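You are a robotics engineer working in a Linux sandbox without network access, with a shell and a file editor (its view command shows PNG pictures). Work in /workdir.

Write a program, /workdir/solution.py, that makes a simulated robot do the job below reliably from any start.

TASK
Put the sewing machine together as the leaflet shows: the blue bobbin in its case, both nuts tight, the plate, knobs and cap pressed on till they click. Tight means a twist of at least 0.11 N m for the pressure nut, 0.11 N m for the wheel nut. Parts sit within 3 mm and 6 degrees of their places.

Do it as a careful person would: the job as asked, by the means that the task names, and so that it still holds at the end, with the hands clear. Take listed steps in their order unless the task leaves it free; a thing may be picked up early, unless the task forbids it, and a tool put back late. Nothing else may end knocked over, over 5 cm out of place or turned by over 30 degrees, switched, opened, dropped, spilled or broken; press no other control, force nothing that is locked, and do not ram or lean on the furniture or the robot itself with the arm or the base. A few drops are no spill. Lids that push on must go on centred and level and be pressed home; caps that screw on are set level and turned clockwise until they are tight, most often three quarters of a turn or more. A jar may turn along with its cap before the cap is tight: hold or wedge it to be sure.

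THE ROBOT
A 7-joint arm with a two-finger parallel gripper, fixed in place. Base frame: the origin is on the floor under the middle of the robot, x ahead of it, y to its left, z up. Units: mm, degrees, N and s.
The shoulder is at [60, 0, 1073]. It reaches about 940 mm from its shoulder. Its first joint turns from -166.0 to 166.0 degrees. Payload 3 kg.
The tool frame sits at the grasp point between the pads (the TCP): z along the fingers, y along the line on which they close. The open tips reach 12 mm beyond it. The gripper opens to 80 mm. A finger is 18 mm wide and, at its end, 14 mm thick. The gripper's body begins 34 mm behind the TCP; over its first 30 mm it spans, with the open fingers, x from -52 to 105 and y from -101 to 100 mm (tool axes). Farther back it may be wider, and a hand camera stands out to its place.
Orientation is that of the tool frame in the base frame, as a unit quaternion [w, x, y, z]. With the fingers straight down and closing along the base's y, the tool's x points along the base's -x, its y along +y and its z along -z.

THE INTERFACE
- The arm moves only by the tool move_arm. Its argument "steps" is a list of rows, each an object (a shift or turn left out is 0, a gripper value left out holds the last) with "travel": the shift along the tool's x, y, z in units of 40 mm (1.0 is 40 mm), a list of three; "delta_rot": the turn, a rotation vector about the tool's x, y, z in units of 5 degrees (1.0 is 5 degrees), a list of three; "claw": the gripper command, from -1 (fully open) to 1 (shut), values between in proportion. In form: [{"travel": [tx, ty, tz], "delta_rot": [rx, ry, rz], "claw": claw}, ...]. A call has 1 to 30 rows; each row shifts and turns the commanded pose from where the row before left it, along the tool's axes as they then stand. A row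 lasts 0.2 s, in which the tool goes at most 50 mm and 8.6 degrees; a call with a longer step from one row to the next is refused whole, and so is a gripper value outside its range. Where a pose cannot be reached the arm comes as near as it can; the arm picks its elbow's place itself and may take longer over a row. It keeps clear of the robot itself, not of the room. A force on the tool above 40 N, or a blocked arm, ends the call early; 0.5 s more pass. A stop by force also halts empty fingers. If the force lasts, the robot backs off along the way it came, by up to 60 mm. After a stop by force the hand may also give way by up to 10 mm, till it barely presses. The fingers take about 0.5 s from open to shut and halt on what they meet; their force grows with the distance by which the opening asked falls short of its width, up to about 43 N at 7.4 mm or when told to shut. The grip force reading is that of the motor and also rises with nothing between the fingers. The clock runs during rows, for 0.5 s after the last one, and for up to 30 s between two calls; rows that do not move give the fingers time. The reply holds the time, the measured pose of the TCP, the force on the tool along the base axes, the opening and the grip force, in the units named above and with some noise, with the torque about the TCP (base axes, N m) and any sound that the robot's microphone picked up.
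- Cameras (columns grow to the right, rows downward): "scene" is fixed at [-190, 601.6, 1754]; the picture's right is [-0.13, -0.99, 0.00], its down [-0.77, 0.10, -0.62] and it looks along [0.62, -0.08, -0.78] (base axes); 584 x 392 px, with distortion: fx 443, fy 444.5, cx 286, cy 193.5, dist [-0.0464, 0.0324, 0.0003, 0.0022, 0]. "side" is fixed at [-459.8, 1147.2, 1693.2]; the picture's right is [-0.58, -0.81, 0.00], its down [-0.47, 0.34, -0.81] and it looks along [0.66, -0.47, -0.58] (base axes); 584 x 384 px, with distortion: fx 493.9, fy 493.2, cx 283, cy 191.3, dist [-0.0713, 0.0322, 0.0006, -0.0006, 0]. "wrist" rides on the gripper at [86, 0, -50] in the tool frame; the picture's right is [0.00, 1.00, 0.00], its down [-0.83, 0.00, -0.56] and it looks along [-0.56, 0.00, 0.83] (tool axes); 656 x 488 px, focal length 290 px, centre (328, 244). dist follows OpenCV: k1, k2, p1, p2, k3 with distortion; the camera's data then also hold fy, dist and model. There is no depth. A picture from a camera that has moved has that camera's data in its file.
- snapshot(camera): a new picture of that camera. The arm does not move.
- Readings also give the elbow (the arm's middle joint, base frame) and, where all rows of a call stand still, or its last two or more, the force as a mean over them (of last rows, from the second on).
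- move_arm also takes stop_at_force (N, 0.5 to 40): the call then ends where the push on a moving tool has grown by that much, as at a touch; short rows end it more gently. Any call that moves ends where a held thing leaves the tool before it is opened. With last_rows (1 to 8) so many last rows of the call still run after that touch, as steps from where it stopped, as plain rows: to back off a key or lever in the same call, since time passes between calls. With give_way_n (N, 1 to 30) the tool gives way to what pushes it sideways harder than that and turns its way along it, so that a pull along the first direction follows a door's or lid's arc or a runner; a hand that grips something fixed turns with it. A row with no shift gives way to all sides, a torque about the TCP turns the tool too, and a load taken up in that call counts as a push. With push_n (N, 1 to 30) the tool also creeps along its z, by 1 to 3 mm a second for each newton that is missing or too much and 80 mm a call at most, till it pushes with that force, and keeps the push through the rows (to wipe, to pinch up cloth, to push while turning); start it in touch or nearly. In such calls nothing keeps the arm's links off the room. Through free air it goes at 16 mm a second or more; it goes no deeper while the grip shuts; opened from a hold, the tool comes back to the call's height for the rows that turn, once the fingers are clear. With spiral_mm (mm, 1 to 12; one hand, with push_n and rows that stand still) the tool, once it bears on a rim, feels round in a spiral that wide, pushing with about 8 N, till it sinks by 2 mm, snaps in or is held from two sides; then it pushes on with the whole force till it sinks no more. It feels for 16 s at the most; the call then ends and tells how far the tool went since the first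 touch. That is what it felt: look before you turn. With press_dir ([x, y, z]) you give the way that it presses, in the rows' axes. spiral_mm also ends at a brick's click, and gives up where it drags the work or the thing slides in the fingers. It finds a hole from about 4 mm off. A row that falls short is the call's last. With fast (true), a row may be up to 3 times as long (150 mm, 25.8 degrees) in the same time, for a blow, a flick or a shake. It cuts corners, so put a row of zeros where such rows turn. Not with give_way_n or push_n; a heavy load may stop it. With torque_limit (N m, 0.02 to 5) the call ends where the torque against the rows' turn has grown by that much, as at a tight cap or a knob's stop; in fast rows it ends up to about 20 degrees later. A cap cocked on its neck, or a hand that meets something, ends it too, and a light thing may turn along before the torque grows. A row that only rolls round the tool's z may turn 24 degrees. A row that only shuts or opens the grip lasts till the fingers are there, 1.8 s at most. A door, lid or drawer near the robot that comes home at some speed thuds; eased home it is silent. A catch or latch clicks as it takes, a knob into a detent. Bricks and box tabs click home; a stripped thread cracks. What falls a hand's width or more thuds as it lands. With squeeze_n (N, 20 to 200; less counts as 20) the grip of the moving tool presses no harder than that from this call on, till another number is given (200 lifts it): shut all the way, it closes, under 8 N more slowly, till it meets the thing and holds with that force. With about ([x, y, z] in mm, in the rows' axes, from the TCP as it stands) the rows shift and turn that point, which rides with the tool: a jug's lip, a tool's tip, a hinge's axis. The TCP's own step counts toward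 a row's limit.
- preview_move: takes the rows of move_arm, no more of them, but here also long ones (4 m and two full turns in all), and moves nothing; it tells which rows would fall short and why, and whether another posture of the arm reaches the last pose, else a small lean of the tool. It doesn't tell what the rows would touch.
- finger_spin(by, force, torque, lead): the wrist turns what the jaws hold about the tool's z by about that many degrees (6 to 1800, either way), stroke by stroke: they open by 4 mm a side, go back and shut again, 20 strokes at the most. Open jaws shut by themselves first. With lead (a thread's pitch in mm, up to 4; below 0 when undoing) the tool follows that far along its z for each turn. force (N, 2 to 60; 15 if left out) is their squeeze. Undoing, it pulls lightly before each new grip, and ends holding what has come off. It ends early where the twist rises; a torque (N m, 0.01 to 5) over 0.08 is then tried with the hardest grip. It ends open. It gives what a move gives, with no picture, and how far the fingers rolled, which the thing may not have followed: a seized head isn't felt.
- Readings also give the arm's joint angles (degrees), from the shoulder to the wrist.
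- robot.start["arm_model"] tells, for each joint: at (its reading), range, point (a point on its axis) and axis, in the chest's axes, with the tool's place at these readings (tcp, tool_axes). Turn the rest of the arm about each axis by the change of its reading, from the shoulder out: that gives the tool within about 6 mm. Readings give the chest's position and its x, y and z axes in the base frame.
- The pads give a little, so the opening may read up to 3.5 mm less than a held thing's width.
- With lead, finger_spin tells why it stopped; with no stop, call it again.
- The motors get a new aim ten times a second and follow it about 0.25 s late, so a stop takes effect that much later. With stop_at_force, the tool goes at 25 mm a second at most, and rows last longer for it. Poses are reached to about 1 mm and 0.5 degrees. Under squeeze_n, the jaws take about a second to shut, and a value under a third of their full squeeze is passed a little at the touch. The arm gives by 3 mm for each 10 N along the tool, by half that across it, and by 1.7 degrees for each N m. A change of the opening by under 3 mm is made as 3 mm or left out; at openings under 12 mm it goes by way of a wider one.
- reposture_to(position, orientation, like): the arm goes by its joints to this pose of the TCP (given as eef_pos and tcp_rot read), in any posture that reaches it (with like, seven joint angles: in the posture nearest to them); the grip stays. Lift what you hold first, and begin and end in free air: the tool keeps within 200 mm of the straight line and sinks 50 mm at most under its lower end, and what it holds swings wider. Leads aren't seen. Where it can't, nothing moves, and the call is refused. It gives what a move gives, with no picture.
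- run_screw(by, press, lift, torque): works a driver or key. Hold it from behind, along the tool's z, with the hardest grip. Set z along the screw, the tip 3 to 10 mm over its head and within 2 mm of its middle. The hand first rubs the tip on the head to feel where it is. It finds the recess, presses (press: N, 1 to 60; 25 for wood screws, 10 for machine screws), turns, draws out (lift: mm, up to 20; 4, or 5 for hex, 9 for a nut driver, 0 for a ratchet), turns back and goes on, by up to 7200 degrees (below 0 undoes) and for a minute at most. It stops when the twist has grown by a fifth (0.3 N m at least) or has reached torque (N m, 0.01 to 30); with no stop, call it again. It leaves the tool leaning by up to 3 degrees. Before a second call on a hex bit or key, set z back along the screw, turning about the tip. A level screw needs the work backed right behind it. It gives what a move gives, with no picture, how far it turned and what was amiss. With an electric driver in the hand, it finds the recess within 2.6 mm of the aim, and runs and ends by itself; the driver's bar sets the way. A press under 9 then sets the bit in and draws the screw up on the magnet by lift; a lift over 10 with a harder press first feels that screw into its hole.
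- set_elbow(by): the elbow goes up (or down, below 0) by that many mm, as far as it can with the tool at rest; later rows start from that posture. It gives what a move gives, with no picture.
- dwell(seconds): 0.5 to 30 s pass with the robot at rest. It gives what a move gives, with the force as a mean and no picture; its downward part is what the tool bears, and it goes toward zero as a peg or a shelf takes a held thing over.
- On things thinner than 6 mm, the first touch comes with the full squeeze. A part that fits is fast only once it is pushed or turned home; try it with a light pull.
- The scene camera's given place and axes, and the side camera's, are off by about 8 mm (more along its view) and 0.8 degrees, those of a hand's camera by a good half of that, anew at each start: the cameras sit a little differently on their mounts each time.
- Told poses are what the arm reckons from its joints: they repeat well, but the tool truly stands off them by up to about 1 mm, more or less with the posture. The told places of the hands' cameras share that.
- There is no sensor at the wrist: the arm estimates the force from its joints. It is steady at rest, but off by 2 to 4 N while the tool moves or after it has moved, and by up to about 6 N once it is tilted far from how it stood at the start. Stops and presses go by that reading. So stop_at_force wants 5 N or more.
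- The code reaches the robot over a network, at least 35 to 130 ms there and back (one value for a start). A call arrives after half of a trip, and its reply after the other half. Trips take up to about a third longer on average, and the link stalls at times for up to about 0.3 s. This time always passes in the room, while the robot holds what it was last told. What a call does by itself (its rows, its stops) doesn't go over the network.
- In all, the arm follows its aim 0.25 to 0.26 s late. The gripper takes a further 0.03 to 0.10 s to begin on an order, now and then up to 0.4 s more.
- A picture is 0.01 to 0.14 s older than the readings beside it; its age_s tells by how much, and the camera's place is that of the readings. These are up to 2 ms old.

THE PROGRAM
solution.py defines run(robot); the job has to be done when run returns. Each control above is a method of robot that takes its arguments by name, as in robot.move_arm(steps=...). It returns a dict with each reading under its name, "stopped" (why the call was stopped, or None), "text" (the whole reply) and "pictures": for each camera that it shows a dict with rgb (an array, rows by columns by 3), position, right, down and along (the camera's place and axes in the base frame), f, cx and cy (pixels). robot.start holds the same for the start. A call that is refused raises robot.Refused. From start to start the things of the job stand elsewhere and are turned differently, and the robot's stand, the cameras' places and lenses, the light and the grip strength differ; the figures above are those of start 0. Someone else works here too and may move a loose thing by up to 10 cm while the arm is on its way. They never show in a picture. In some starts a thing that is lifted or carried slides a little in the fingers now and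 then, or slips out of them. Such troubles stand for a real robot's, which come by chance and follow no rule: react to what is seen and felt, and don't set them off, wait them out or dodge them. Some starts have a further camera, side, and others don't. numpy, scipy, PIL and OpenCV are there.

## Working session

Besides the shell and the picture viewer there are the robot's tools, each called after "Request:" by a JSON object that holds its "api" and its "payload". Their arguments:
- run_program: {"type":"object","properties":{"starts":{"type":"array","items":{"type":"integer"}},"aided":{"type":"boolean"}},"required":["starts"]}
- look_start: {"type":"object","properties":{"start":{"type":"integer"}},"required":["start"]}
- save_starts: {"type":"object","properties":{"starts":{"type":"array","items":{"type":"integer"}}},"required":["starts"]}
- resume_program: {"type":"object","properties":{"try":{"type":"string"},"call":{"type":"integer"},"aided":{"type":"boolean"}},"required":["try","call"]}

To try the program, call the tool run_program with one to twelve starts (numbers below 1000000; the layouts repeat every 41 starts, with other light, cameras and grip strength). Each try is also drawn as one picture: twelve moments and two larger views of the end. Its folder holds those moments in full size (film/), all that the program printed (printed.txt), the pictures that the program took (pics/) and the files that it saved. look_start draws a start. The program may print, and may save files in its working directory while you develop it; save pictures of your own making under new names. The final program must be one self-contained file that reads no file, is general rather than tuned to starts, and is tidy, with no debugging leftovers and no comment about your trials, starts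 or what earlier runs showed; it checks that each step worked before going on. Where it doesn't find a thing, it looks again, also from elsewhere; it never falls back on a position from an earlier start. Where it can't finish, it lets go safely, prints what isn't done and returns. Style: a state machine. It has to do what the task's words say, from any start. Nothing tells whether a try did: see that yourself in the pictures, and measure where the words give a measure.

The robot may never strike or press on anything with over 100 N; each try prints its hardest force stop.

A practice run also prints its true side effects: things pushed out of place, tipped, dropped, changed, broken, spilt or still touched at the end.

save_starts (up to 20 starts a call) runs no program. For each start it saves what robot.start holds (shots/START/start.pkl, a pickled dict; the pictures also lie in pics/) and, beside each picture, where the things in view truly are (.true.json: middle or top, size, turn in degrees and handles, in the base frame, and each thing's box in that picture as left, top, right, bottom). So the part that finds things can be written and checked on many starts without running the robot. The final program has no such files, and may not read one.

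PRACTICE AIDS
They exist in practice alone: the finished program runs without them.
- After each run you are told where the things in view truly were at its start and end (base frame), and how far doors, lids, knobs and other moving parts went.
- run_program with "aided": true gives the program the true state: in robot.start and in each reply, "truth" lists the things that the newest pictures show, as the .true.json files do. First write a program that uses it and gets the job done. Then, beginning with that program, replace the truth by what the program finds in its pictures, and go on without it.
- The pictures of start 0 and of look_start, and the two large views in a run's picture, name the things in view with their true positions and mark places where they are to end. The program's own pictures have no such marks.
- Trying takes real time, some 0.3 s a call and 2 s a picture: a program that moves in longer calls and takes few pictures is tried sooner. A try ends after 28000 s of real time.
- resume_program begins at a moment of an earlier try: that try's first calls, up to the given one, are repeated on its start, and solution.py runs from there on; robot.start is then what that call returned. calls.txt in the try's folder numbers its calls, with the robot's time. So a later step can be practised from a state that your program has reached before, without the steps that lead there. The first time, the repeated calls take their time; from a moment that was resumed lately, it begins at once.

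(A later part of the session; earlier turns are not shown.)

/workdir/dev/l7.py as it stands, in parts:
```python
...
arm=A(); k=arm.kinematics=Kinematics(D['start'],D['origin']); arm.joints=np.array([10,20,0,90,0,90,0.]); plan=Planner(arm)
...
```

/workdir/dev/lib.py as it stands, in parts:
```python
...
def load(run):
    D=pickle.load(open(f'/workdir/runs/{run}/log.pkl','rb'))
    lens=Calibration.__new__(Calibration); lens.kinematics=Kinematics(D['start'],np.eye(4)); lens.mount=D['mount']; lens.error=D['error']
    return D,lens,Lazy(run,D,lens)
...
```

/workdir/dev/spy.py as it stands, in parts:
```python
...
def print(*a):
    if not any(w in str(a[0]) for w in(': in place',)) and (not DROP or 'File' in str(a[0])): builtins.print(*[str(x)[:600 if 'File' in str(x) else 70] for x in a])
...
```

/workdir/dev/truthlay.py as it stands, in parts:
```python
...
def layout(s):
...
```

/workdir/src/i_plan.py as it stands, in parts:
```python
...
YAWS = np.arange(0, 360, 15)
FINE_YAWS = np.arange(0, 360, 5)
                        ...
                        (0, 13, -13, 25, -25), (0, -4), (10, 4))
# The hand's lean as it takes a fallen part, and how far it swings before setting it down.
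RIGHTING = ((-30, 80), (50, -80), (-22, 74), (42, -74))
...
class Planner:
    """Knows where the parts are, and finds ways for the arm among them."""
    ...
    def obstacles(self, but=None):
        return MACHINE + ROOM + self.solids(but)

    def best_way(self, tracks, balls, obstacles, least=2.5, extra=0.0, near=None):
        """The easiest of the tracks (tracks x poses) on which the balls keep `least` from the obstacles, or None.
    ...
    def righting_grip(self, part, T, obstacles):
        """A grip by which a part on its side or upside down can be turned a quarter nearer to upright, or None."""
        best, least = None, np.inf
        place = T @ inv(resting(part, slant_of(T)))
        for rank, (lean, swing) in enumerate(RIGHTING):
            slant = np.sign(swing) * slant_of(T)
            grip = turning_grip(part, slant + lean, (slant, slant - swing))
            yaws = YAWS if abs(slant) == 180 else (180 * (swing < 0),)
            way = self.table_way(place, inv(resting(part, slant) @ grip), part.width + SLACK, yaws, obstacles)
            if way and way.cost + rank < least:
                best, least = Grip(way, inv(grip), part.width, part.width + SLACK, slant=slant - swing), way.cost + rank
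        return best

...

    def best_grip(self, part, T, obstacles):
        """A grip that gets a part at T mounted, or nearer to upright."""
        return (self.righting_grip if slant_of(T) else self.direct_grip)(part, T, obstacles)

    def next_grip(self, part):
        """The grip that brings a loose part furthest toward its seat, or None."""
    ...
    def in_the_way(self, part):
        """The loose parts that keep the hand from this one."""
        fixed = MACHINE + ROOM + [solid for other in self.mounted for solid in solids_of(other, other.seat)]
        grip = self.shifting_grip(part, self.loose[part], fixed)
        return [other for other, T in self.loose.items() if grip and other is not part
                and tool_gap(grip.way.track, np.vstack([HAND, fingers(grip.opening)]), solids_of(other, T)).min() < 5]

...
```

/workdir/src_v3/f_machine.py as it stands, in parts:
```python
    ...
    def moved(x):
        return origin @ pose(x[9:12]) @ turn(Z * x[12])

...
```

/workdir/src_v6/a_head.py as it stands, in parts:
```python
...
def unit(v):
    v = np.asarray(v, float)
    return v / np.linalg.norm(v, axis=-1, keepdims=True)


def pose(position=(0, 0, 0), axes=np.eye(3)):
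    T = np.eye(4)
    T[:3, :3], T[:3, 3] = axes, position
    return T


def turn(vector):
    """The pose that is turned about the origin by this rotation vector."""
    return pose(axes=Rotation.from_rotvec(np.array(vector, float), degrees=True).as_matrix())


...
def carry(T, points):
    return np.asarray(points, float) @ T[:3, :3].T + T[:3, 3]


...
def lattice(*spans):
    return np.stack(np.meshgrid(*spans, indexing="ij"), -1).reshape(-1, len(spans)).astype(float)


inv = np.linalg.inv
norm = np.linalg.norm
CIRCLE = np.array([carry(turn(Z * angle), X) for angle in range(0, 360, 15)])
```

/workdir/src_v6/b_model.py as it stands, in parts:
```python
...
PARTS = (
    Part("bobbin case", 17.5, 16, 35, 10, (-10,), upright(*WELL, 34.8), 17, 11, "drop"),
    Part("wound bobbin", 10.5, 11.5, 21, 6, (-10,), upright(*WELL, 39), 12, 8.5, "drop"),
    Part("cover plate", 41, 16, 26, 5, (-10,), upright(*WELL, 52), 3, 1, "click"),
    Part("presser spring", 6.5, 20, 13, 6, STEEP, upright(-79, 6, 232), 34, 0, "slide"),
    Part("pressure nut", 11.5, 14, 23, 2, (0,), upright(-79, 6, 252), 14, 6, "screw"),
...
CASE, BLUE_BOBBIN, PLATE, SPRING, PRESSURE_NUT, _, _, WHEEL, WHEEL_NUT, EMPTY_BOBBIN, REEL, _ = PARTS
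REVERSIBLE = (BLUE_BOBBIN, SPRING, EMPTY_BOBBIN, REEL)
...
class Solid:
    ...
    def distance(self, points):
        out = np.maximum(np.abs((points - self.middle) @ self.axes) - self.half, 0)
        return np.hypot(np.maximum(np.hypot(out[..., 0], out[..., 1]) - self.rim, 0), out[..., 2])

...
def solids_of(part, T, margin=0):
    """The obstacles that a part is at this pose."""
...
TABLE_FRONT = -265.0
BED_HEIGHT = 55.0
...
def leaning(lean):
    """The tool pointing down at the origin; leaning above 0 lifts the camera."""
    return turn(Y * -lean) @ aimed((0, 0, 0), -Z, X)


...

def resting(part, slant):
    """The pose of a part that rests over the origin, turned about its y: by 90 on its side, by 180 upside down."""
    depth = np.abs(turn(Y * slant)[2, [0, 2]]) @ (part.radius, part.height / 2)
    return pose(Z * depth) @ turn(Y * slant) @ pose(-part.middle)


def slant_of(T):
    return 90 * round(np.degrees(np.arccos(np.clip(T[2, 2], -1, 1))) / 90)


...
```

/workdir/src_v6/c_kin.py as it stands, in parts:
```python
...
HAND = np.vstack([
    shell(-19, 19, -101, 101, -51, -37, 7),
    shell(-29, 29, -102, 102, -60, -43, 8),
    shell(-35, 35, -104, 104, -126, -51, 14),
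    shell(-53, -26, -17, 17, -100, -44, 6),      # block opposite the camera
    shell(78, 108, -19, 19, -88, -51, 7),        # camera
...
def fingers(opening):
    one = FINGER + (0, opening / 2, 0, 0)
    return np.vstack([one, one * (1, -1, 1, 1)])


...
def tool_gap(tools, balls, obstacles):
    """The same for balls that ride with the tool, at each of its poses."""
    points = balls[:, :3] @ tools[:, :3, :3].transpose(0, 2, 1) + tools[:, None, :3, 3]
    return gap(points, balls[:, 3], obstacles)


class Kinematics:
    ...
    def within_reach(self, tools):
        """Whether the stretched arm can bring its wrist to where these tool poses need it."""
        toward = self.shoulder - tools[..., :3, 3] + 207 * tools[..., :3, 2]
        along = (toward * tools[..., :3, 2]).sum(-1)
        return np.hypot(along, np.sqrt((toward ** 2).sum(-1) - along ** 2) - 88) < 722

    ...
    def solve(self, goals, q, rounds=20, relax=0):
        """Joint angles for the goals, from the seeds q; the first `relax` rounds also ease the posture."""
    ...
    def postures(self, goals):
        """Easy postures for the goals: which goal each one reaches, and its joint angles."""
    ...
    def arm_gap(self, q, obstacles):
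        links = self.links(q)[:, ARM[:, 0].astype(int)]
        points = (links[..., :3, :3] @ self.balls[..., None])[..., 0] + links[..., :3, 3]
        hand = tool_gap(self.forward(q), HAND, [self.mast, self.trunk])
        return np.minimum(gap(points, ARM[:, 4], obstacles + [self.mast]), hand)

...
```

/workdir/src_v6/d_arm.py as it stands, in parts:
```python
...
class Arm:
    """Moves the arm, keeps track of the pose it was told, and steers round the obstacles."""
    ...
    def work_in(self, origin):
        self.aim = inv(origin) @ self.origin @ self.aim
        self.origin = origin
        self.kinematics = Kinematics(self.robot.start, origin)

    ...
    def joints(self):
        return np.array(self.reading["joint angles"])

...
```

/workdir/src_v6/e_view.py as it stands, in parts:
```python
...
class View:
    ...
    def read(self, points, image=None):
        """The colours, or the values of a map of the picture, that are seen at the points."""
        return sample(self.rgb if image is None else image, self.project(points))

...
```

View /tmp/a.png

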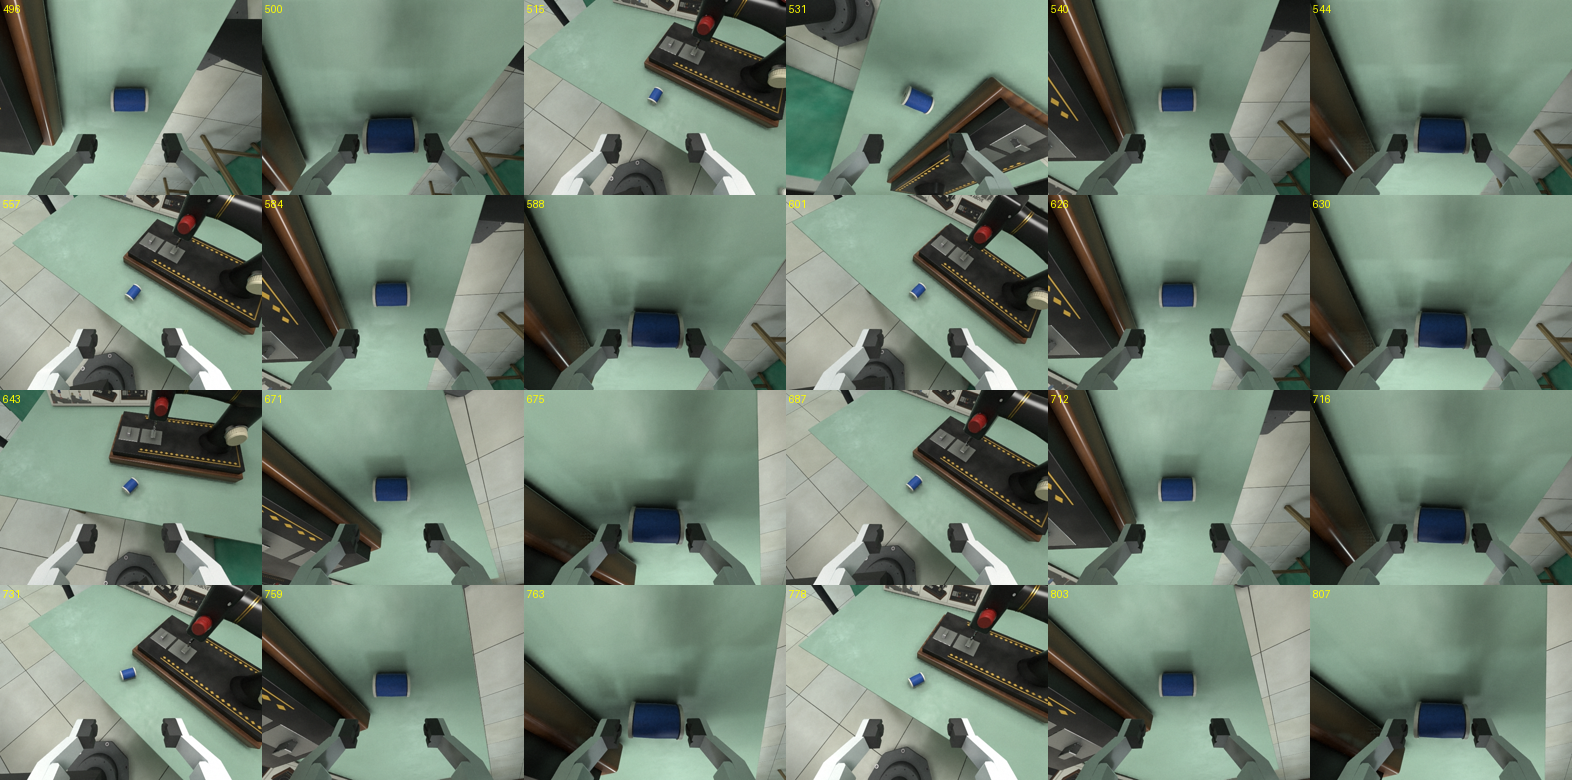

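```bash
cd /workdir; grep -n REVERSIBLE src/*; cat src/h_finder.py | sed -n 60,163p; cat dev/pl.py | head -40; cat dev/truthlay.py; ls shots | wc -l
```

```text
src/b_model.py:44:REVERSIBLE = (BLUE_BOBBIN, SPRING, EMPTY_BOBBIN, REEL)
src/h_finder.py:130:    if fallen and part not in REVERSIBLE:
src/h_finder.py:133:        ways += [turn(Z * yaw) @ resting(part, 90) for yaw in range(0, 180 if part in REVERSIBLE else 360, 15)]
    depth = cv2.GaussianBlur(cv2.distanceTransform(found.astype(np.uint8), cv2.DIST_L2, 5), (0, 0), 0.6) * 2
    things = []
    while depth.max() > 2.2 and len(things) < 30:
        cell = np.unravel_index(depth.argmax(), depth.shape)
        things.append((points[cell], depth[cell]))
        depth[norm(points - points[cell], axis=-1) < 1.4 * depth[cell] + 9] = 0
    return things


def could_be(part, radius):
    """Whether a blob of this radius can be the part; one of chrome may mirror the table nearly all over."""
    least = 0 if part in (WHEEL_NUT, EMPTY_BOBBIN) else 0.45 * min(part.radius, part.height) - 2
    return least < radius < 1.3 * part.radius + 8


def colours_of(views, part, T, screens):
    """The tones, against the table's, of the end and of the flank of a part at T; None for one that is not seen."""
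    radius, height = COLOURS[part.name][:2]
    readings = [], []
    for view in views:
        sight = unit(carry(inv(T), view.eye) - part.middle)
        end = CIRCLE * radius + Z * height * (sight[2] > 0)
        flank = CIRCLE[CIRCLE @ sight > 0.3] * part.radius * 0.93 + Z * part.height * 0.4
        for reading, ring, facing in zip(readings, (end, flank), (abs(sight[2]) > 0.3, abs(sight[2]) < 0.85)):
            points = carry(T, ring)
            points = points[view.sees(points, screens)]
            if facing and view.table is not None and len(points) > 3:
                reading.append(np.median(view.tones_at(points), 0) - view.table)
    return [np.median(reading, 0) if reading else None for reading in readings]


def likeness(views, part, T, screens):
    """How like the part the colours at this pose are: 0.8 to 1 for the part itself, and 0.8 if there is no telling."""
    shades = np.outer((1, -0.6), SHADE) * (slant_of(T) == 90)
    misses = [(seen - colour - shade) / (np.abs(colour) * (0.3, 0.3, 0) + (0.07, 0.07, 0.5))
              for seen, colour, shade in zip(colours_of(views, part, T, screens), COLOURS[part.name][2:], shades)
              if seen is not None and colour]
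    return 1 / (1 + (np.mean(norm(misses, axis=1)) if misses else 1) ** 2 / 4)


def which_bobbin(view, T, screens):
    """Which of the two bobbins is at T, or None if the view does not look in between its flanges."""
    flank = colours_of([view], BLUE_BOBBIN, T, screens)[1]
    if flank is None or abs(unit(view.eye - T[:3, 3]) @ T[:3, 2]) > 0.8:
        return None
    return BLUE_BOBBIN if flank[1] > 0.33 else EMPTY_BOBBIN


def seeing(views, place, screens):
    """The three views that show a place from nearest."""
    views = [view for view in views if view.sees(place[None] + Z * 8, screens)[0]]
    return sorted(views, key=lambda view: norm(view.eye - place))[:3]


def find_parts(views, parts, screens):
    """The poses of those of the parts that the views show standing on the table."""
    things = blobs(views, screens)
    poses, scores = {}, np.zeros((len(things), len(parts)))
    for (i, (place, radius)), (k, part) in product(enumerate(things), enumerate(parts)):
        if could_be(part, radius):
            freedom = level_freedom(part, np.eye(4), 6 + part.height / 4 + part.radius / 6, 90)
            poses[i, k], score = fit_outline(seeing(views, place, screens), part, pose(place), freedom, screens, 1.5)
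            scores[i, k] = np.nan_to_num(score) * likeness(views, part, poses[i, k], screens)
    pairs = zip(*linear_sum_assignment(scores ** 2, maximize=True))
    return {parts[k]: poses[i, k] for i, k in pairs if scores[i, k] > 0.3}


def stance(views, part, place, screens, fallen):
    """How well a part fits the views near a place, and its pose; if it may have fallen, in any way that it can rest."""
    ways = [resting(part, 0)]
    if fallen and part not in REVERSIBLE:
        ways.append(resting(part, 180))
    if fallen and part is not PLATE:
        ways += [turn(Z * yaw) @ resting(part, 90) for yaw in range(0, 180 if part in REVERSIBLE else 360, 15)]
    fits = [(-np.inf, 0, None)]
    for way in ways:
        freedom = level_freedom(part, way, 8 + part.height / 4 + part.radius / 6, 90 if part is PLATE else 6)
        T, score = fit_outline(views, part, pose(place) @ way, freedom, screens, 1.5)
        length = sum(len(points) for _, points, _ in sights(views, part, T, screens))
        room = min(solid.distance(carry(T, part.middle)) for solid in MACHINE) - min(part.radius, part.height / 2)
        if length > 30 * len(views) and room > -2.5:
            fits.append(((score - 0.2) * length, score, T))
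    return max(fits, key=lambda fit: fit[0])[1:]


def identify(views, place, radius, parts, missing, screens):
    """Which of the parts a blob is most like, how much, and its pose."""
    fits = [(0, None, None)]
    for part in parts:
        if could_be(part, radius):
            score, T = stance(views, part, place, screens, part in missing)
            fits.append((score and score * likeness(views, part, T, screens), part, T))
    return max(fits, key=lambda fit: fit[0])


def suspects(views, missing, screens):
    """The places and radii of the blobs that look something like a missing part, the likeliest first."""
    found = []
    for level in (0, BED_HEIGHT):
        for place, radius in blobs(views, screens, level, (6, 14)):
            score, part, T = identify(seeing(views, place, screens), place, radius, missing, missing, screens)
            if score > 0.18:
                found.append((score, carry(T, part.middle) * (1, 1, 0) + Z * level, radius))
    return [suspect[1:] for suspect in sorted(found, key=lambda suspect: -suspect[0])]
exec(open('dev/base.py').read())
import sys; sys.path.insert(0,'dev')
from mont import *
np.set_printoptions(suppress=True,precision=2,linewidth=170)
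V=pickle.load(open('dev/views24.pkl','rb'))
def proj(P,p,R):
    Q=(P-p)@R; return Q[...,:2]/Q[...,2:]*290.1+[328,244]
def plane(i,ax,val,a0,a1,b0,b1,s=8,gam=.6,tick=10):
    im,p,R=V[i] if not isinstance(i,tuple) else i
    A,B=np.meshgrid(a0+(np.arange(int((a1-a0)*s))+.5)/s,b1-(np.arange(int((b1-b0)*s))+.5)/s); C=0*A+val
    P=np.stack({'z':[A,B,C],'y':[A,C,B],'x':[C,A,B]}[ax],-1); uv=proj(P,p,R).astype(np.float32)
    o=cv2.remap(im,uv[...,0],uv[...,1],cv2.INTER_CUBIC); o=(255*(o/255.)**gam).astype(np.uint8)
    for a in range(int(np.ceil(a0/tick))*tick,int(a1),tick):
        x=int((a-a0)*s); o[::4,x]=(0,255,255); cv2.putText(o,str(a),(x+2,o.shape[0]-4),0,.38,(255,255,0))
    for b in range(int(np.ceil((b0+.01)/tick))*tick,int(b1),tick):
        y=int((b1-b)*s); o[y,::4]=(0,255,255); cv2.putText(o,str(b),(2,y-2),0,.38,(255,255,0))
    return o
import glob,json,pickle
LAY=pickle.load(open('/workdir/dev/lay.pkl','rb'))
def layout(s):
    st=pickle.load(open(f'/workdir/shots/{s}/start.pkl','rb'))
    th={}
    for f in glob.glob(f'/workdir/shots/{s}/pics/*.true.json'):
        for t in json.load(open(f))['things']: th[t['name']]=t
    c,yaw=LAY[s%41]
    if 'sewing machine' in th: c=th['sewing machine']['centre']; yaw=th['sewing machine']['yaw']
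    M=pose((c[0],c[1],730))@turn(Z*yaw)
    loose={p:inv(M)@pose((*th[p.name]['centre'][:2],730))@turn(Z*th[p.name]['yaw']) for p in PARTS if p.name in th}
    return st,M,loose
44
```

```bash
cd /workdir; cat dev/l7.py | head -30; cat > dev/m1.py <<'E'
exec(open('dev/lib.py').read())
class R:
    def __init__(s,st): s.start=st
def planner(lay,mounted):
    st,M,loose=layout(lay); arm=Arm(R(st)); arm.work_in(M); pl=Planner(arm); pl.mounted=list(mounted); pl.loose={p:T for p,T in loose.items() if p not in mounted}
    return pl,M
if __name__=='__main__':
    pl,M=planner(26,PARTS[:10])
    c=carry(inv(M),(237,472,730)); print(c, pl.arm.kinematics.shoulder)
    for yaw in range(0,360,30):
        T=pose(c)@turn(Z*yaw)@resting(REEL,90); pl.loose[REEL]=T
        g=pl.righting_grip(REEL,T,pl.obstacles(REEL)); print(yaw,g and round(g.way.cost,1))
E
python3 dev/m1.py
```

```text
exec(open('/workdir/dev/lib.py').read())
D,lens,V=load('034_start45')
class A: pass
arm=A(); k=arm.kinematics=Kinematics(D['start'],D['origin']); arm.joints=np.array([10,20,0,90,0,90,0.]); plan=Planner(arm)
obs=MACHINE+ROOM; balls=np.vstack([HAND,fingers(80)])
ang=lattice(np.arange(0,360,5),np.arange(-45,46,5),np.arange(10,61,5))
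H=np.array([turn(Z*a)@turn(X*t)@leaning(l)@pose((9,-54*(np.sign(-(turn(X*t)@leaning(l))[2,1]) or 1),-12)) for a,t,l in ang])
for nut in([178,150,17.],[175,147,17.],[181,153,17]):
  for off in ((0,0,0),(8,0,0),(6,6,0),(0,8,0),(6,-6,0)):
    t0=time.time(); G=pose(np.add(nut,off))@H; ok=k.within_reach(G); i=np.flatnonzero(ok)
    room=np.minimum(tool_gap(G[i],balls,obs),tool_gap(G[i],HAND,[TABLE])); m=room>2.5; i,room=i[m],room[m]
    idx,q=k.postures(G[i]); g=k.arm_gap(q,obs+[TABLE]); good=g>12
    print(nut,off,len(i),'good',good.sum(),'t%.0f'%(time.time()-t0))
    for j in np.argsort(-np.minimum(g-8,room[idx]))[:3]: print('   arm %.1f hand %.1f'%(g[j],room[idx[j]]),ang[i[idx[j]]],q[j].round())
  break
[-161.22 -173.95    0.  ] [  47.45 -632.93  343.1 ]
0 None
30 None
60 None
90 None
120 None
150 None
180 None
210 2.4
240 0.7
270 2.8
300 2.2
330 3.5
```

```bash
cd /workdir; python3 - <<'E'
p='src/i_plan.py'; s=open(p).read()
s=s.replace("yaws = YAWS if abs(slant) == 180 else (180 * (swing < 0),)","yaws = YAWS if abs(slant) == 180 else (0, 180) if part in REVERSIBLE else (180 * (swing < 0),)")
open(p,'w').write(s)
E
python3 dev/m1.py | tr '\n' ';'; echo; grep -H '!moved' runs/0[23]*/spy.txt | grep -v '^runs/0\(39\|2[3578]\|31\)' | grep 'in approach' | sed 's/runs.//; s/.spy.txt://; s/ *!moved//; s/tilt.*//' | tr -s ' ' | head -50
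cat > dev/m2.py <<'E'
exec(open('dev/m1.py').read().split("if __name__")[0])
pl,M=planner(9,PARTS[:7]); k=pl.arm.kinematics
c=carry(inv(M),(946,-328,730)); print(c,k.shoulder,norm((c-k.shoulder)[:2]))
out=unit((c-k.shoulder)*(1,1,0)); yaw=np.degrees(np.arctan2(out[1],out[0]))
for lean in (0,30,45,55,60,65,70,75,80):
    r=np.arange(700,1000,2.); best=[]
    for y,l in((180,lean),(0,-lean)):
        G=np.array([pose(k.shoulder*(1,1,0)+out*x+Z*32)@turn(Z*(yaw+y))@leaning(l) for x in r])
        i,q=k.postures(G); best.append((r[i.max()] if len(i) else 0, r[k.within_reach(G)].max(initial=0), G[0,:3,2].round(2)@out))
    print(lean,best,q[-1].round() if len(q) else '')
E
python3 dev/m2.py
```

```text
[-161.22 -173.95    0.  ] [  47.45 -632.93  343.1 ];0 None;30 2.4;60 0.7;90 2.8;120 2.2;150 3.5;180 None;210 2.4;240 0.7;270 2.8;300 2.2;330 3.5;
020_start12 wound bobbin [-262. 88. 6.] -> [-180. -175. 6.] 
020_start24 cover plate [-154. -12. 102.] -> [-299. -174. 8.] 
020_start29 reel cap [ 24. -1. 331.] -> [-340. -218. 7.] 
020_start29 reel cap [ 23. -0. 331.] -> [-340. -217. 7.] 
022_start0 cover plate [-400. -6. 8.] -> [ -79. -189. 8.] 
022_start23 wound bobbin [-320. -20. 6.] -> [ -42. -220. 6.] 
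022_start23 cover plate [-393. -51. 8.] -> [420. -54. 8.] 
022_start23 hand wheel [266. -0. 197.] -> [419. -40. 18.] 
022_start27 cover plate [-306. 49. 8.] -> [-340. -188. 8.] 
022_start40 tension knob [ -61. -172. 11.] -> [ -2. -126. 11.] 
022_start5 bobbin case [-382. 4. 8.] -> [ 140. -212. 8.] 
022_start7 cover plate [ -48. -184. 7.] -> [-319. -189. 7.] 
022_start9 hand wheel [265. 1. 198.] -> [-299. -173. 18.] 
022_start9 hand wheel [268. 7. 189.] -> [-299. -190. 18.] 
026_start12 tension knob [-191. -587. -714.] -> [-186. -570. -720.] 
029_start1 tension knob [ 194. -148. 10.] -> [ 177. -244. 10.] 
029_start14 thread reel [ 330. -202. 22.] -> [ 311. -113. 22.] 
030_start20 empty bobbin [-241. -85. 5.] -> [-211. -163. 5.] 
030_start21 tension knob [-129. -176. 10.] -> [-217. -134. 10.] 
033_start26 thread reel [-107. -159. 22.] -> [ -31. -155. 22.] 
033_start32 bobbin case [-326. -147. 8.] -> [-298. -94. 8.] 
033_start36 wound bobbin [-243. -57. 6.] -> [-304. 8. 6.] 
033_start38 wound bobbin [-172. -217. 6.] -> [-254. -170. 6.] 
034_start53 reel cap [ 79. -140. 7.] -> [ 135. -175. 7.] 
035_start82 wound bobbin [-153. -163. 6.] -> [-235. -135. 6.] 
[383.61 179.     0.  ] [  55.53 -707.1   343.  ] 944.8846915279232
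0 [(np.float64(800.0), np.float64(802.0), np.float64(0.0)), (np.float64(800.0), np.float64(802.0), np.float64(0.0))] [ -20.   83.    1.   28.   -1.   69. -180.]
30 [(0, np.float64(0.0), np.float64(-0.4997857690896566)), (0, np.float64(0.0), np.float64(-0.4997857690896566))] 
45 [(0, np.float64(0.0), np.float64(-0.7057422023529237)), (0, np.float64(0.0), np.float64(-0.7057422023529237))] 
55 [(0, np.float64(0.0), np.float64(-0.8193150874787553)), (0, np.float64(0.0), np.float64(-0.8193150874787553))] 
60 [(0, np.float64(0.0), np.float64(-0.8637707978619062)), (0, np.float64(0.0), np.float64(-0.8637707978619062))] 
65 [(0, np.float64(0.0), np.float64(-0.9047543808739237)), (0, np.float64(0.0), np.float64(-0.9047543808739237))] 
70 [(0, np.float64(0.0), np.float64(-0.9398322273468538)), (0, np.float64(0.0), np.float64(-0.9398322273468538))] 
75 [(0, np.float64(0.0), np.float64(-0.9714379464486503)), (0, np.float64(0.0), np.float64(-0.9714379464486503))] 
80 [(0, np.float64(0.0), np.float64(-0.9808158103588713)), (0, np.float64(0.0), np.float64(-0.9808158103588713))] 
```

```bash
cd /workdir; sed -i 's/in((180,lean),(0,-lean))/in((0,lean),(180,-lean))/; s/best.append(.*/best.append((int(r[i.max()]) if len(i) else 0, int(r[k.within_reach(G)].max(initial=0))))/' dev/m2.py; python3 dev/m2.py; python3 - <<'E'
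import pickle,numpy as np
st=pickle.load(open('/workdir/shots/9/start.pkl','rb')); print(st['arm_model']['range'])
E
```

```text
[383.61 179.     0.  ] [  55.53 -707.1   343.  ] 944.8846915279232
0 [(800, 802), (800, 802)] [-19.  83.  -4.  28.   4.  69.  -1.]
30 [(876, 878), (876, 878)] [-17.  87.  -9.  33.  13.  31.  -4.]
45 [(890, 894), (890, 894)] [-17.  91.  -7.  32.  13.  12.  -6.]
55 [(888, 890), (888, 890)] [-19.  94.  -2.  32.   7.  -1.  -5.]
60 [(882, 886), (882, 886)] [-20.  94.   2.  35.   8.  -9.  -9.]
65 [(874, 880), (874, 880)] [-21.  95.   5.  37.   4. -17.  -9.]
70 [(862, 870), (862, 870)] [-22.  95.   5.  40.   0. -25.  -6.]
75 [(0, 878), (0, 878)] 
80 [(880, 884), (880, 884)] [  -5.   92.  -41.   33. -160.   18. -156.]
[[-164.0, 164.0], [-99.0, 99.0], [-164.0, 164.0], [6.0, 174.0], [-164.0, 164.0], [-33.0, 179.0], [-209.0, 119.0]]
```

```bash
cd /workdir; nproc; cat > dev/m3.py <<'E'
import os; os.environ['OMP_NUM_THREADS']=os.environ['OPENBLAS_NUM_THREADS']='1'
exec(open('dev/m1.py').read().split("if __name__")[0])
from multiprocessing import Pool
def job(lay):
    rng=np.random.default_rng(lay); out=[]
    for n,p in enumerate(PARTS):
        pl,M=planner(lay,PARTS[:n])
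        if p not in pl.loose: continue
        T0=pl.loose[p]; k=pl.arm.kinematics; pl.arm.reading=dict(pl.arm.reading); 
        for t in range(5):
            for _ in range(100):
                a=rng.uniform(0,360); T=pose(carry(turn(Z*a),X)*rng.uniform(50,100))@T0; c=T[:3,3]+Z*10
                if c[1]>TABLE_FRONT+p.radius+5 and min(s.distance(c) for s in pl.obstacles(p))>p.radius+8: break
            pl.loose[p]=T; d=norm((c-k.shoulder)[:2])
            if d<720 and c[1]<-130: out.append((lay,p.name,c[:2],d,True)); continue
            g=pl.next_grip(p) or pl.in_the_way(p)
            out.append((lay,p.name,c[:2],d,bool(g)))
    return out
if __name__=='__main__':
    with Pool(os.cpu_count()) as P: R_=sum(P.map(job,range(41),1),[])
    pickle.dump(R_,open('dev/moved.pkl','wb'))
    bad=[r for r in R_ if not r[4]]; print(len(bad),len(R_))
    for r in bad: print(r[0],r[1],r[2].round(),round(r[3]),end=' | ')
E
timeout 570 python3 dev/m3.py
```

```text
2
24 2460
1 reel cap [304. 162.] 871 | 1 reel cap [217. 134.] 812 | 3 wound bobbin [-276.  106.] 920 | 3 wound bobbin [-344.   59.] 918 | 3 wound bobbin [-295.   82.] 909 | 3 wound bobbin [-235.  122.] 913 | 4 wheel nut [127. 208.] 860 | 4 wheel nut [ 97. 137.] 784 | 4 wheel nut [123. 155.] 807 | 4 wheel nut [261. 184.] 874 | 5 hand wheel [350. 144.] 927 | 5 hand wheel [297. 141.] 908 | 9 hand wheel [425. 125.] 910 | 9 hand wheel [407. 197.] 970 | 9 empty bobbin [-377.   87.] 904 | 9 empty bobbin [-359.   96.] 904 | 10 hand wheel [377.  65.] 906 | 10 hand wheel [497.  73.] 975 | 15 hand wheel [494.  37.] 916 | 17 wound bobbin [-188.  122.] 854 | 17 wound bobbin [-328.  118.] 906 | 34 hand wheel [262. 141.] 864 | 37 wheel nut [240.  69.] 826 | 37 wheel nut [352.  84.] 891 | 
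```

```bash
cd /workdir; python3 dev/l7.py; ls runs/034_start45/ runs/034_start45/film | head -30 | tr '\n' ' '; cat dev/only.py; python3 - <<'E'
exec(open('dev/m1.py').read().split("if __name__")[0])
pl,M=planner(4,()); print(pl.arm.kinematics.shoulder)
for p,T in pl.loose.items(): print(p.name,T[:2,3].round(),end='; ')
E
```

```text
[178, 150, 17.0] (0, 0, 0) 1155 good 0 t4
   arm 1.1 hand 2.9 [125.  40.  45.] [ 21.  84.  -8.  32.  66.  82. 115.]
   arm -15.5 hand 3.9 [120.  25.  25.] [ 31.  76. -17.  42.  55.  74. 115.]
   arm -17.9 hand 14.8 [95. 45. 25.] [  -1.   91.   62.   43.  -15.   62. -205.]
[178, 150, 17.0] (8, 0, 0) 1215 good 3 t4
   arm 18.0 hand 2.7 [135.  35.  55.] [ 14.  84.   7.  33.  55.  81. 105.]
   arm 19.1 hand 2.6 [130.  40.  55.] [ 16.  82.   1.  37.  65.  80. 108.]
   arm 19.0 hand 2.6 [130.  40.  55.] [ 13.  82.   8.  38.  58.  78. 109.]
[178, 150, 17.0] (6, 6, 0) 1264 good 0 t4
   arm -6.3 hand 2.7 [120.  40.  45.] [ 19.  79.  -2.  40.  63.  75. 115.]
   arm -17.9 hand 3.3 [120.  35.  40.] [ 19.  77.   2.  42.  53.  71. 115.]
   arm -19.2 hand 24.9 [90. 30. 15.] [  17.   85.   27.   28.    7.   66. -205.]
[178, 150, 17.0] (0, 8, 0) 1271 good 0 t4
   arm -19.9 hand 4.5 [125.  30.  35.] [ 23.  84.  -6.  29.  52.  78. 115.]
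   arm -20.5 hand 3.7 [125.  25.  30.] [ 23.  78.  -1.  38.  42.  72. 113.]
   arm -21.4 hand 25.9 [90. 30. 15.] [  17.   84.   25.   30.    9.   65. -205.]
[178, 150, 17.0] (6, -6, 0) 1120 good 3 t3
   arm 18.4 hand 5.9 [130.  40.  50.] [ 14.  85.   8.  30.  52.  82. 113.]
   arm 18.4 hand 2.9 [125.  45.  50.] [ 21.  83. -13.  34.  76.  84. 115.]
   arm 18.4 hand 2.9 [125.  45.  50.] [ 21.  83. -12.  34.  76.  84. 115.]
runs/034_start45/: calls.txt film film.png log.pkl pics printed.txt solution.py spy.txt  runs/034_start45/film: 00_0s.png 01_24s.png 02_81s.png 03_104s.png 04_133s.png 05_168s.png 06_233s.png 07_302s.png 08_440s.png 09_549s.png 10_774s.png 11_898s.png ONLY=('hand wheel','wheel nut'); ATTEMPTS=0; MAXCALLS=700
[ -52.74 -632.69  343.2 ]
bobbin case [-284.   24.]; wound bobbin [-410.   90.]; cover plate [-393. -123.]; presser spring [-125. -195.]; pressure nut [-302. -145.]; stitch knob [ -28. -158.]; tension knob [ 173. -201.]; hand wheel [420. -62.]; wheel nut [178. 150.]; empty bobbin [-205. -234.]; thread reel [  65. -196.]; reel cap [252. -73.]; 
```

Request:
{"api": "look_start", "payload": {"start": 4}}

```text
time: 0.0
eef_pos: [170.6, 382.2, 1143.6]
tcp_rot: [0.0, -0.001, 1.0, 0.0]
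ft_force: [0.0, 0.0, 0.0]
ft_torque: [0.0, 0.0, 0.0]
grip_width: 80.0
gripper_force: 0.0
joint angles: [71.4, -29.0, 2.1, 136.7, 1.1, 72.3, 72.9]
elbow: [30.9, -76.1, 1389.1]
chest position: [-0.2, 0.0, 1073.2]
chest axes: [[1.0, 0.0002, 0.0], [-0.0002, 1.0, 0.0], [0.0, 0.0, 1.0]]
pictures: runs/043_start4/pics/000_scene.png, runs/043_start4/pics/000_wrist.png, runs/043_start4/pics/000_side.png
```

View /workdir/runs/043_start4/pics/000_side.png

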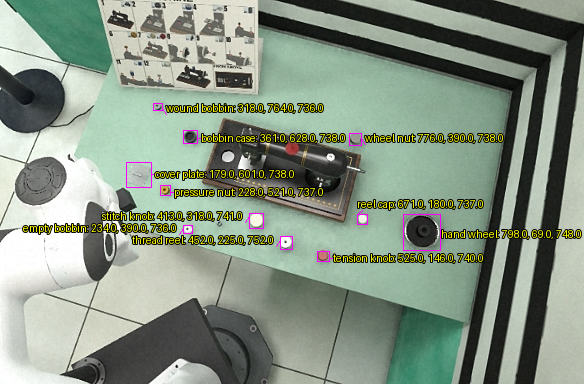

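```bash
cd /workdir; cat dev/l5.py dev/l6.py | cut -c1-260; wc -l dev/push_old.py; cat dev/push_old.py | head -70
```

```text
exec(open('/workdir/dev/lib.py').read())
from scipy.optimize import differential_evolution
D,lens,V=load('034_start45'); k=Kinematics(D['start'],D['origin'])
nut=np.array([178,150,0.]); obs=MACHINE+ROOM
FL=lattice((-9,9),(0,14),(12,))
def cost(q,mode,show=False):
    q=q.T; T=k.forward(q)
    if mode=='pinch': opening=np.full(len(q),80.)
    else: opening=np.full(len(q),80.)
    F=fingers(80); 
    arm=k.arm_gap(q,obs+[TABLE]); hand=np.minimum(tool_gap(T,np.vstack([HAND,F]),obs),tool_gap(T,HAND,[TABLE]))
    corners=np.vstack([FL+(0,40,0),(FL+(0,40,0))*(1,-1,1)]); C=corners@T[:,:3,:3].transpose(0,2,1)+T[:,None,:3,3]
    if mode=='pinch':
        top=((nut+Z*13-T[:,:3,3])[:,None]@T[:,:3,:3])[:,0]
        pen=np.maximum(np.abs(top[:,0])-7,0)+np.maximum(np.abs(top[:,1])-21,0)+np.maximum(np.abs(top[:,2]-3)-8,0)+np.maximum(np.abs(T[:,2,1])-.17,0)*100+np.maximum(1-C[...,2].min(1),0)
    else:
        low=C[np.arange(len(q)),C[...,2].argmin(1)]; d=low-nut
        if mode=='top': pen=np.maximum(norm(d[:,:2],axis=1)-11,0)+np.abs(d[:,2]-17)
        else: pen=np.maximum(norm(d[:,:2]-(-22,0),axis=1)-6,0)+np.maximum(np.abs(d[:,2]-7)-5,0)
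    if show: print(mode,'arm %.1f hand %.1f pen %.1f'%(arm[0],hand[0],pen[0]),q[0].round(),T[0,:3,2].round(2),T[0,:3,1].round(2))
    return pen*2-np.minimum(arm,hand+8)
for mode in('pinch','top','side'):
  for seed in range(6):
    lo,hi=k.low+3,k.high-3; lo[3]=20; lo[0],hi[0],lo[1],hi[3]=-30,25 if seed<4 else 70,60,60
    r=differential_evolution(cost,list(zip(lo,hi)),args=(mode,),vectorized=True,updating='deferred',popsize=25,maxiter=700,seed=seed,tol=1e-3,polish=False,recombination=.95,mutation=(.4,.9))
    cost(r.x[:,None],mode,True)
exec(open('/workdir/dev/lib.py').read())
D,lens,V=load('034_start45')
class A: pass
arm=A(); arm.kinematics=Kinematics(D['start'],D['origin']); arm.joints=np.array([10,20,0,90,0,90,0.]); plan=Planner(arm)
for y in(150,130,110):
    o=[]
    for x in(210,225,240,255,270,290,320):
        if y<125 and x<225: o.append('   '); continue
        t=time.time(); g=plan.shifting_grip(WHEEL_NUT,pose((x,y,0)),MACHINE+ROOM); o.append('%d:%s(%.0fs)'%(x,'%.0f'%g.way.cost if g else '-',time.time()-t))
    print(y,*o,flush=True)
46 dev/push_old.py
def pushing_poses(height):
    """Poses of the open hand in which a finger's face pushes along x, at the origin, on a thing of this height."""
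    poses = []
    for lean, roll in lattice((0, 15, 30, 45, 55), YAWS):
        hand = turn(Y * (180 - lean)) @ turn(Z * roll)
        signs = np.where(hand[2, :2] > 0, -1, 1)
        box = lattice(np.linspace(-9, 9, 13), np.linspace(40, 54, 11), np.linspace(-8, 12, 15)) * (*signs, 1)
        points = carry(hand, box)
        floor = points[:, 2].min() - 2
        for axis, sign in enumerate((*signs, 1)):
            normal = hand[:3, axis] * sign
            face = points[(box[:, axis] * sign >= (box[:, axis] * sign).max()) & (points[:, 2] < floor + height)]
            if normal[2] > -0.65 and len(face):
                heading = turn(Z * -np.degrees(np.arctan2(normal[1], normal[0])))
                face = carry(heading, face)
                edge = face[face[:, 0] > face[:, 0].max() - 1.5]
                if np.ptp(edge[:, 1]) > 11:
                    poses.append(pose(-edge.mean(0) * (1, 1, 0) - Z * floor) @ heading @ hand)
    return poses



    def push_way(self, part, T):
        """A way for one finger to push a part that cannot be gripped to where it can, or None."""
        obstacles, middle = self.obstacles(part), carry(T, part.middle)
        floor = (T @ inv(resting(part, slant_of(T))))[2, 3]
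        lying = slant_of(T) == 90
        reach = np.hypot(part.radius, part.height / 2) if lying else part.radius
        hands = pushing_poses(min(2 * (middle[2] - floor), 16))
        balls = np.vstack([HAND, fingers(80) - (0, 0, 2, 0)])
        for distance in (40, 70, 100, 140):
            ways = []
            for heading in YAWS:
                frame = pose((*middle[:2], floor)) @ turn(Z * heading)
                shifts = np.linspace(10, distance, 8)[:, None] * frame[:3, 0]
                room = np.min([solid.distance(middle + shifts) for solid in obstacles if solid.top > floor + 1], 0)
                end = middle + shifts[-1]
                if (room > reach + np.linspace(-2, 5, 8)).all() and supports(end, floor, reach + 15):
                    stations = [(-8, HOVER), (-8, 0), (distance / 2, 0), (distance, 0), (distance - 8, 0), (distance - 8, HOVER)]
                    tracks = [[frame @ pose((along - reach, 0, up)) @ hand for along, up in stations] for hand in hands]
                    way = self.best_way(tracks, balls, obstacles)
                    ways += [(way, pose(shifts[-1]) @ T)] * bool(way)
            for way, there in sorted(ways, key=lambda option: option[0].cost):
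                if self.any_grip(part, there, obstacles):
                    return way
        return None
```

```bash
cd /workdir; sed -i 's/for seed in range(6)/for seed in range(3)/; s/-\.17,0)\*100/-.24,0)*100/' dev/l5.py; (timeout 500 python3 dev/l5.py) & timeout 500 python3 dev/l6.py > /tmp/l6.txt; wait; cat /tmp/l6.txt
```

```text
pinch arm -20.7 hand -5.0 pen 0.0 [  22.   85.    8.   27.   11.   71. -111.] [-0.3   0.08 -0.95] [-0.09 -0.99 -0.06]
pinch arm -10.3 hand -14.0 pen 0.0 [   3.   87.   29.   46. -111.  -14. -131.] [ 0.01  0.85 -0.53] [0.96 0.14 0.24]
pinch arm -29.1 hand -8.0 pen 0.0 [ 25.  85.  21.  27. -32.  72.  87.] [ 0.15 -0.06 -0.99] [ 0.06  1.   -0.05]
top arm 17.3 hand 9.3 pen 0.0 [ 14.  86.  10.  28.  49.  81. 116.] [-0.79  0.32 -0.52] [ 0.61  0.47 -0.64]
top arm 15.6 hand 7.6 pen 0.0 [ 15.  88.   9.  24.  47.  82. -63.] [-0.78  0.3  -0.54] [-0.62 -0.47  0.63]
top arm -2.5 hand -10.5 pen 0.0 [ 16.  82.  -2.  48. -75. -19.  63.] [ 0.12  0.82 -0.56] [-0.99  0.14 -0.  ]
side arm 1.2 hand -7.0 pen 0.0 [ 10.  90.  32.  28.  27.  79. -57.] [-0.82  0.29 -0.49] [-0.57 -0.43  0.7 ]
side arm -2.8 hand -14.0 pen 0.0 [  12.   81.    9.   52.  100.   69. -187.] [-0.59  0.8   0.01] [-0.52 -0.37 -0.77]
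side arm -3.8 hand -14.0 pen 0.0 [  7.  85.  19.  46. -99. -17.  54.] [ 0.03  0.84 -0.54] [-0.99 -0.05 -0.13]
150 210:-(14s) 225:-(17s) 240:-(20s) 255:-(22s) 270:8(23s) 290:6(22s) 320:5(17s)
130 210:-(9s) 225:-(12s) 240:9(17s) 255:5(25s) 270:3(28s) 290:2(31s) 320:4(0s)
110     225:-(12s) 240:3(20s) 255:5(0s) 270:2(0s) 290:2(0s) 320:1(0s)
```

```bash
cd /workdir; python3 - <<'E'
p='src/b_model.py'; s=open(p).read()
s=s.replace('''def resting(part, slant):''','''def tip_down(yaw, tilt, lean):
    """The open hand, with the lowest corner of its finger tips at the origin."""
    hand = turn(Z * yaw) @ turn(X * tilt) @ leaning(lean)
    corners = carry(hand, lattice((-9, 9), (-54, 54), (12,)))
    return pose(-corners[corners[:, 2].argmin()]) @ hand


def resting(part, slant):''')
open(p,'w').write(s)
p='src/i_plan.py'; s=open(p).read()
s=s.replace('''# The hand's lean as it takes a fallen part''','''# The hand's yaw, tilt and lean as one finger tip draws a part over the table, and how far it draws it.
DRAGS = lattice(FINE_YAWS, (-45, -40, -35, -20, 20, 35, 40, 45), np.arange(15, 56, 5))
DRAG_LENGTH = 100.0
# The hand's lean as it takes a fallen part''')
s=s.replace('''    def best_grip(self''','''    def drag_way(self, part):
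        """A way for a finger tip to a part that cannot be pinched, from the side to which it is to be drawn; or None."""
        T, obstacles = self.loose[part], self.obstacles(part)
        middle, balls = carry(T, part.middle), np.vstack([HAND, fingers(80)])
        if slant_of(T) == 90 or middle[2] > BED_HEIGHT:
            return None
        hands = np.array([tip_down(*angles) for angles in DRAGS])
        outward = unit((middle - self.arm.kinematics.shoulder) * (1, 1, 0))
        top = max((solid for solid in solids_of(part, T)), key=lambda solid: solid.reach[0]).top
        for heading in sorted(CIRCLE, key=outward.dot)[:16]:
            path = middle + np.linspace(10, DRAG_LENGTH, 10)[:, None] * heading
            if min(solid.distance(path).min() for solid in obstacles) > part.radius + 3:
                contact = middle * (1, 1, 0) + Z * top + unit(heading - outward * 0.6) * (part.radius - 7)
                shifts = [heading * DRAG_LENGTH * share + Z * up for share, up in ((1, 40), (1, 0), (0.5, 0), (0, 0))]
                way = self.best_way(np.array([pose(contact + shift) for shift in shifts]) @ hands[:, None], balls, obstacles)
                if way:
                    return way
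        return None

    def best_grip(self''')
open(p,'w').write(s)
E
cat > dev/m4.py <<'E'
exec(open('dev/m1.py').read().split("if __name__")[0])
def rep(pl,p):
    t=time.time(); w=pl.drag_way(p); k=pl.arm.kinematics
    if not w: return print(p.name,pl.loose[p][:2,3].round(),'none %.0fs'%(time.time()-t),flush=True)
    q=w.joints[None]; g=[]
    for T in w.track: q,ok=k.solve(T[None],q); g.append(k.arm_gap(q,pl.obstacles(p))[0])
    sh=w.track[1][:3,3]-w.track[-1][:3,3]
    print(p.name,pl.loose[p][:2,3].round(),'%.0fs cost %.1f'%(time.time()-t,w.cost),sh.round(),'arm',np.round(g),'hand',tool_gap(w.track,np.vstack([HAND,fingers(80)]),pl.obstacles(p)).round(),q[0].round(),flush=True)
if __name__=='__main__':
    pl,M=planner(4,PARTS[:7]); T=pl.loose[WHEEL_NUT]
    for d in((0,0),(2,2),(-2,2),(-2,-2)): pl.loose[WHEEL_NUT]=pose((*d,0))@T; rep(pl,WHEEL_NUT)
    pl,M=planner(9,PARTS[:7]); pl.loose[WHEEL]=pose((384,179,0)); rep(pl,WHEEL)
E
timeout 570 python3 dev/m4.py
```

```text
wheel nut [178. 150.] none 8s
wheel nut [180. 152.] none 8s
wheel nut [176. 152.] none 8s
wheel nut [176. 148.] 3s cost 12.5 [ 87. -50.   0.] arm [60. 60. 55. 16.] hand [14. 37. 16.  3.] [ 17.  80.  -1.  41.  65.  80. 114.]
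hand wheel [384. 179.] 1s cost 2.6 [-26. -97.   0.] arm [60. 56. 60. 49.] hand [34. 42. 52. 60.] [-25.  82.   9.  41.  67.  35. 104.]
```

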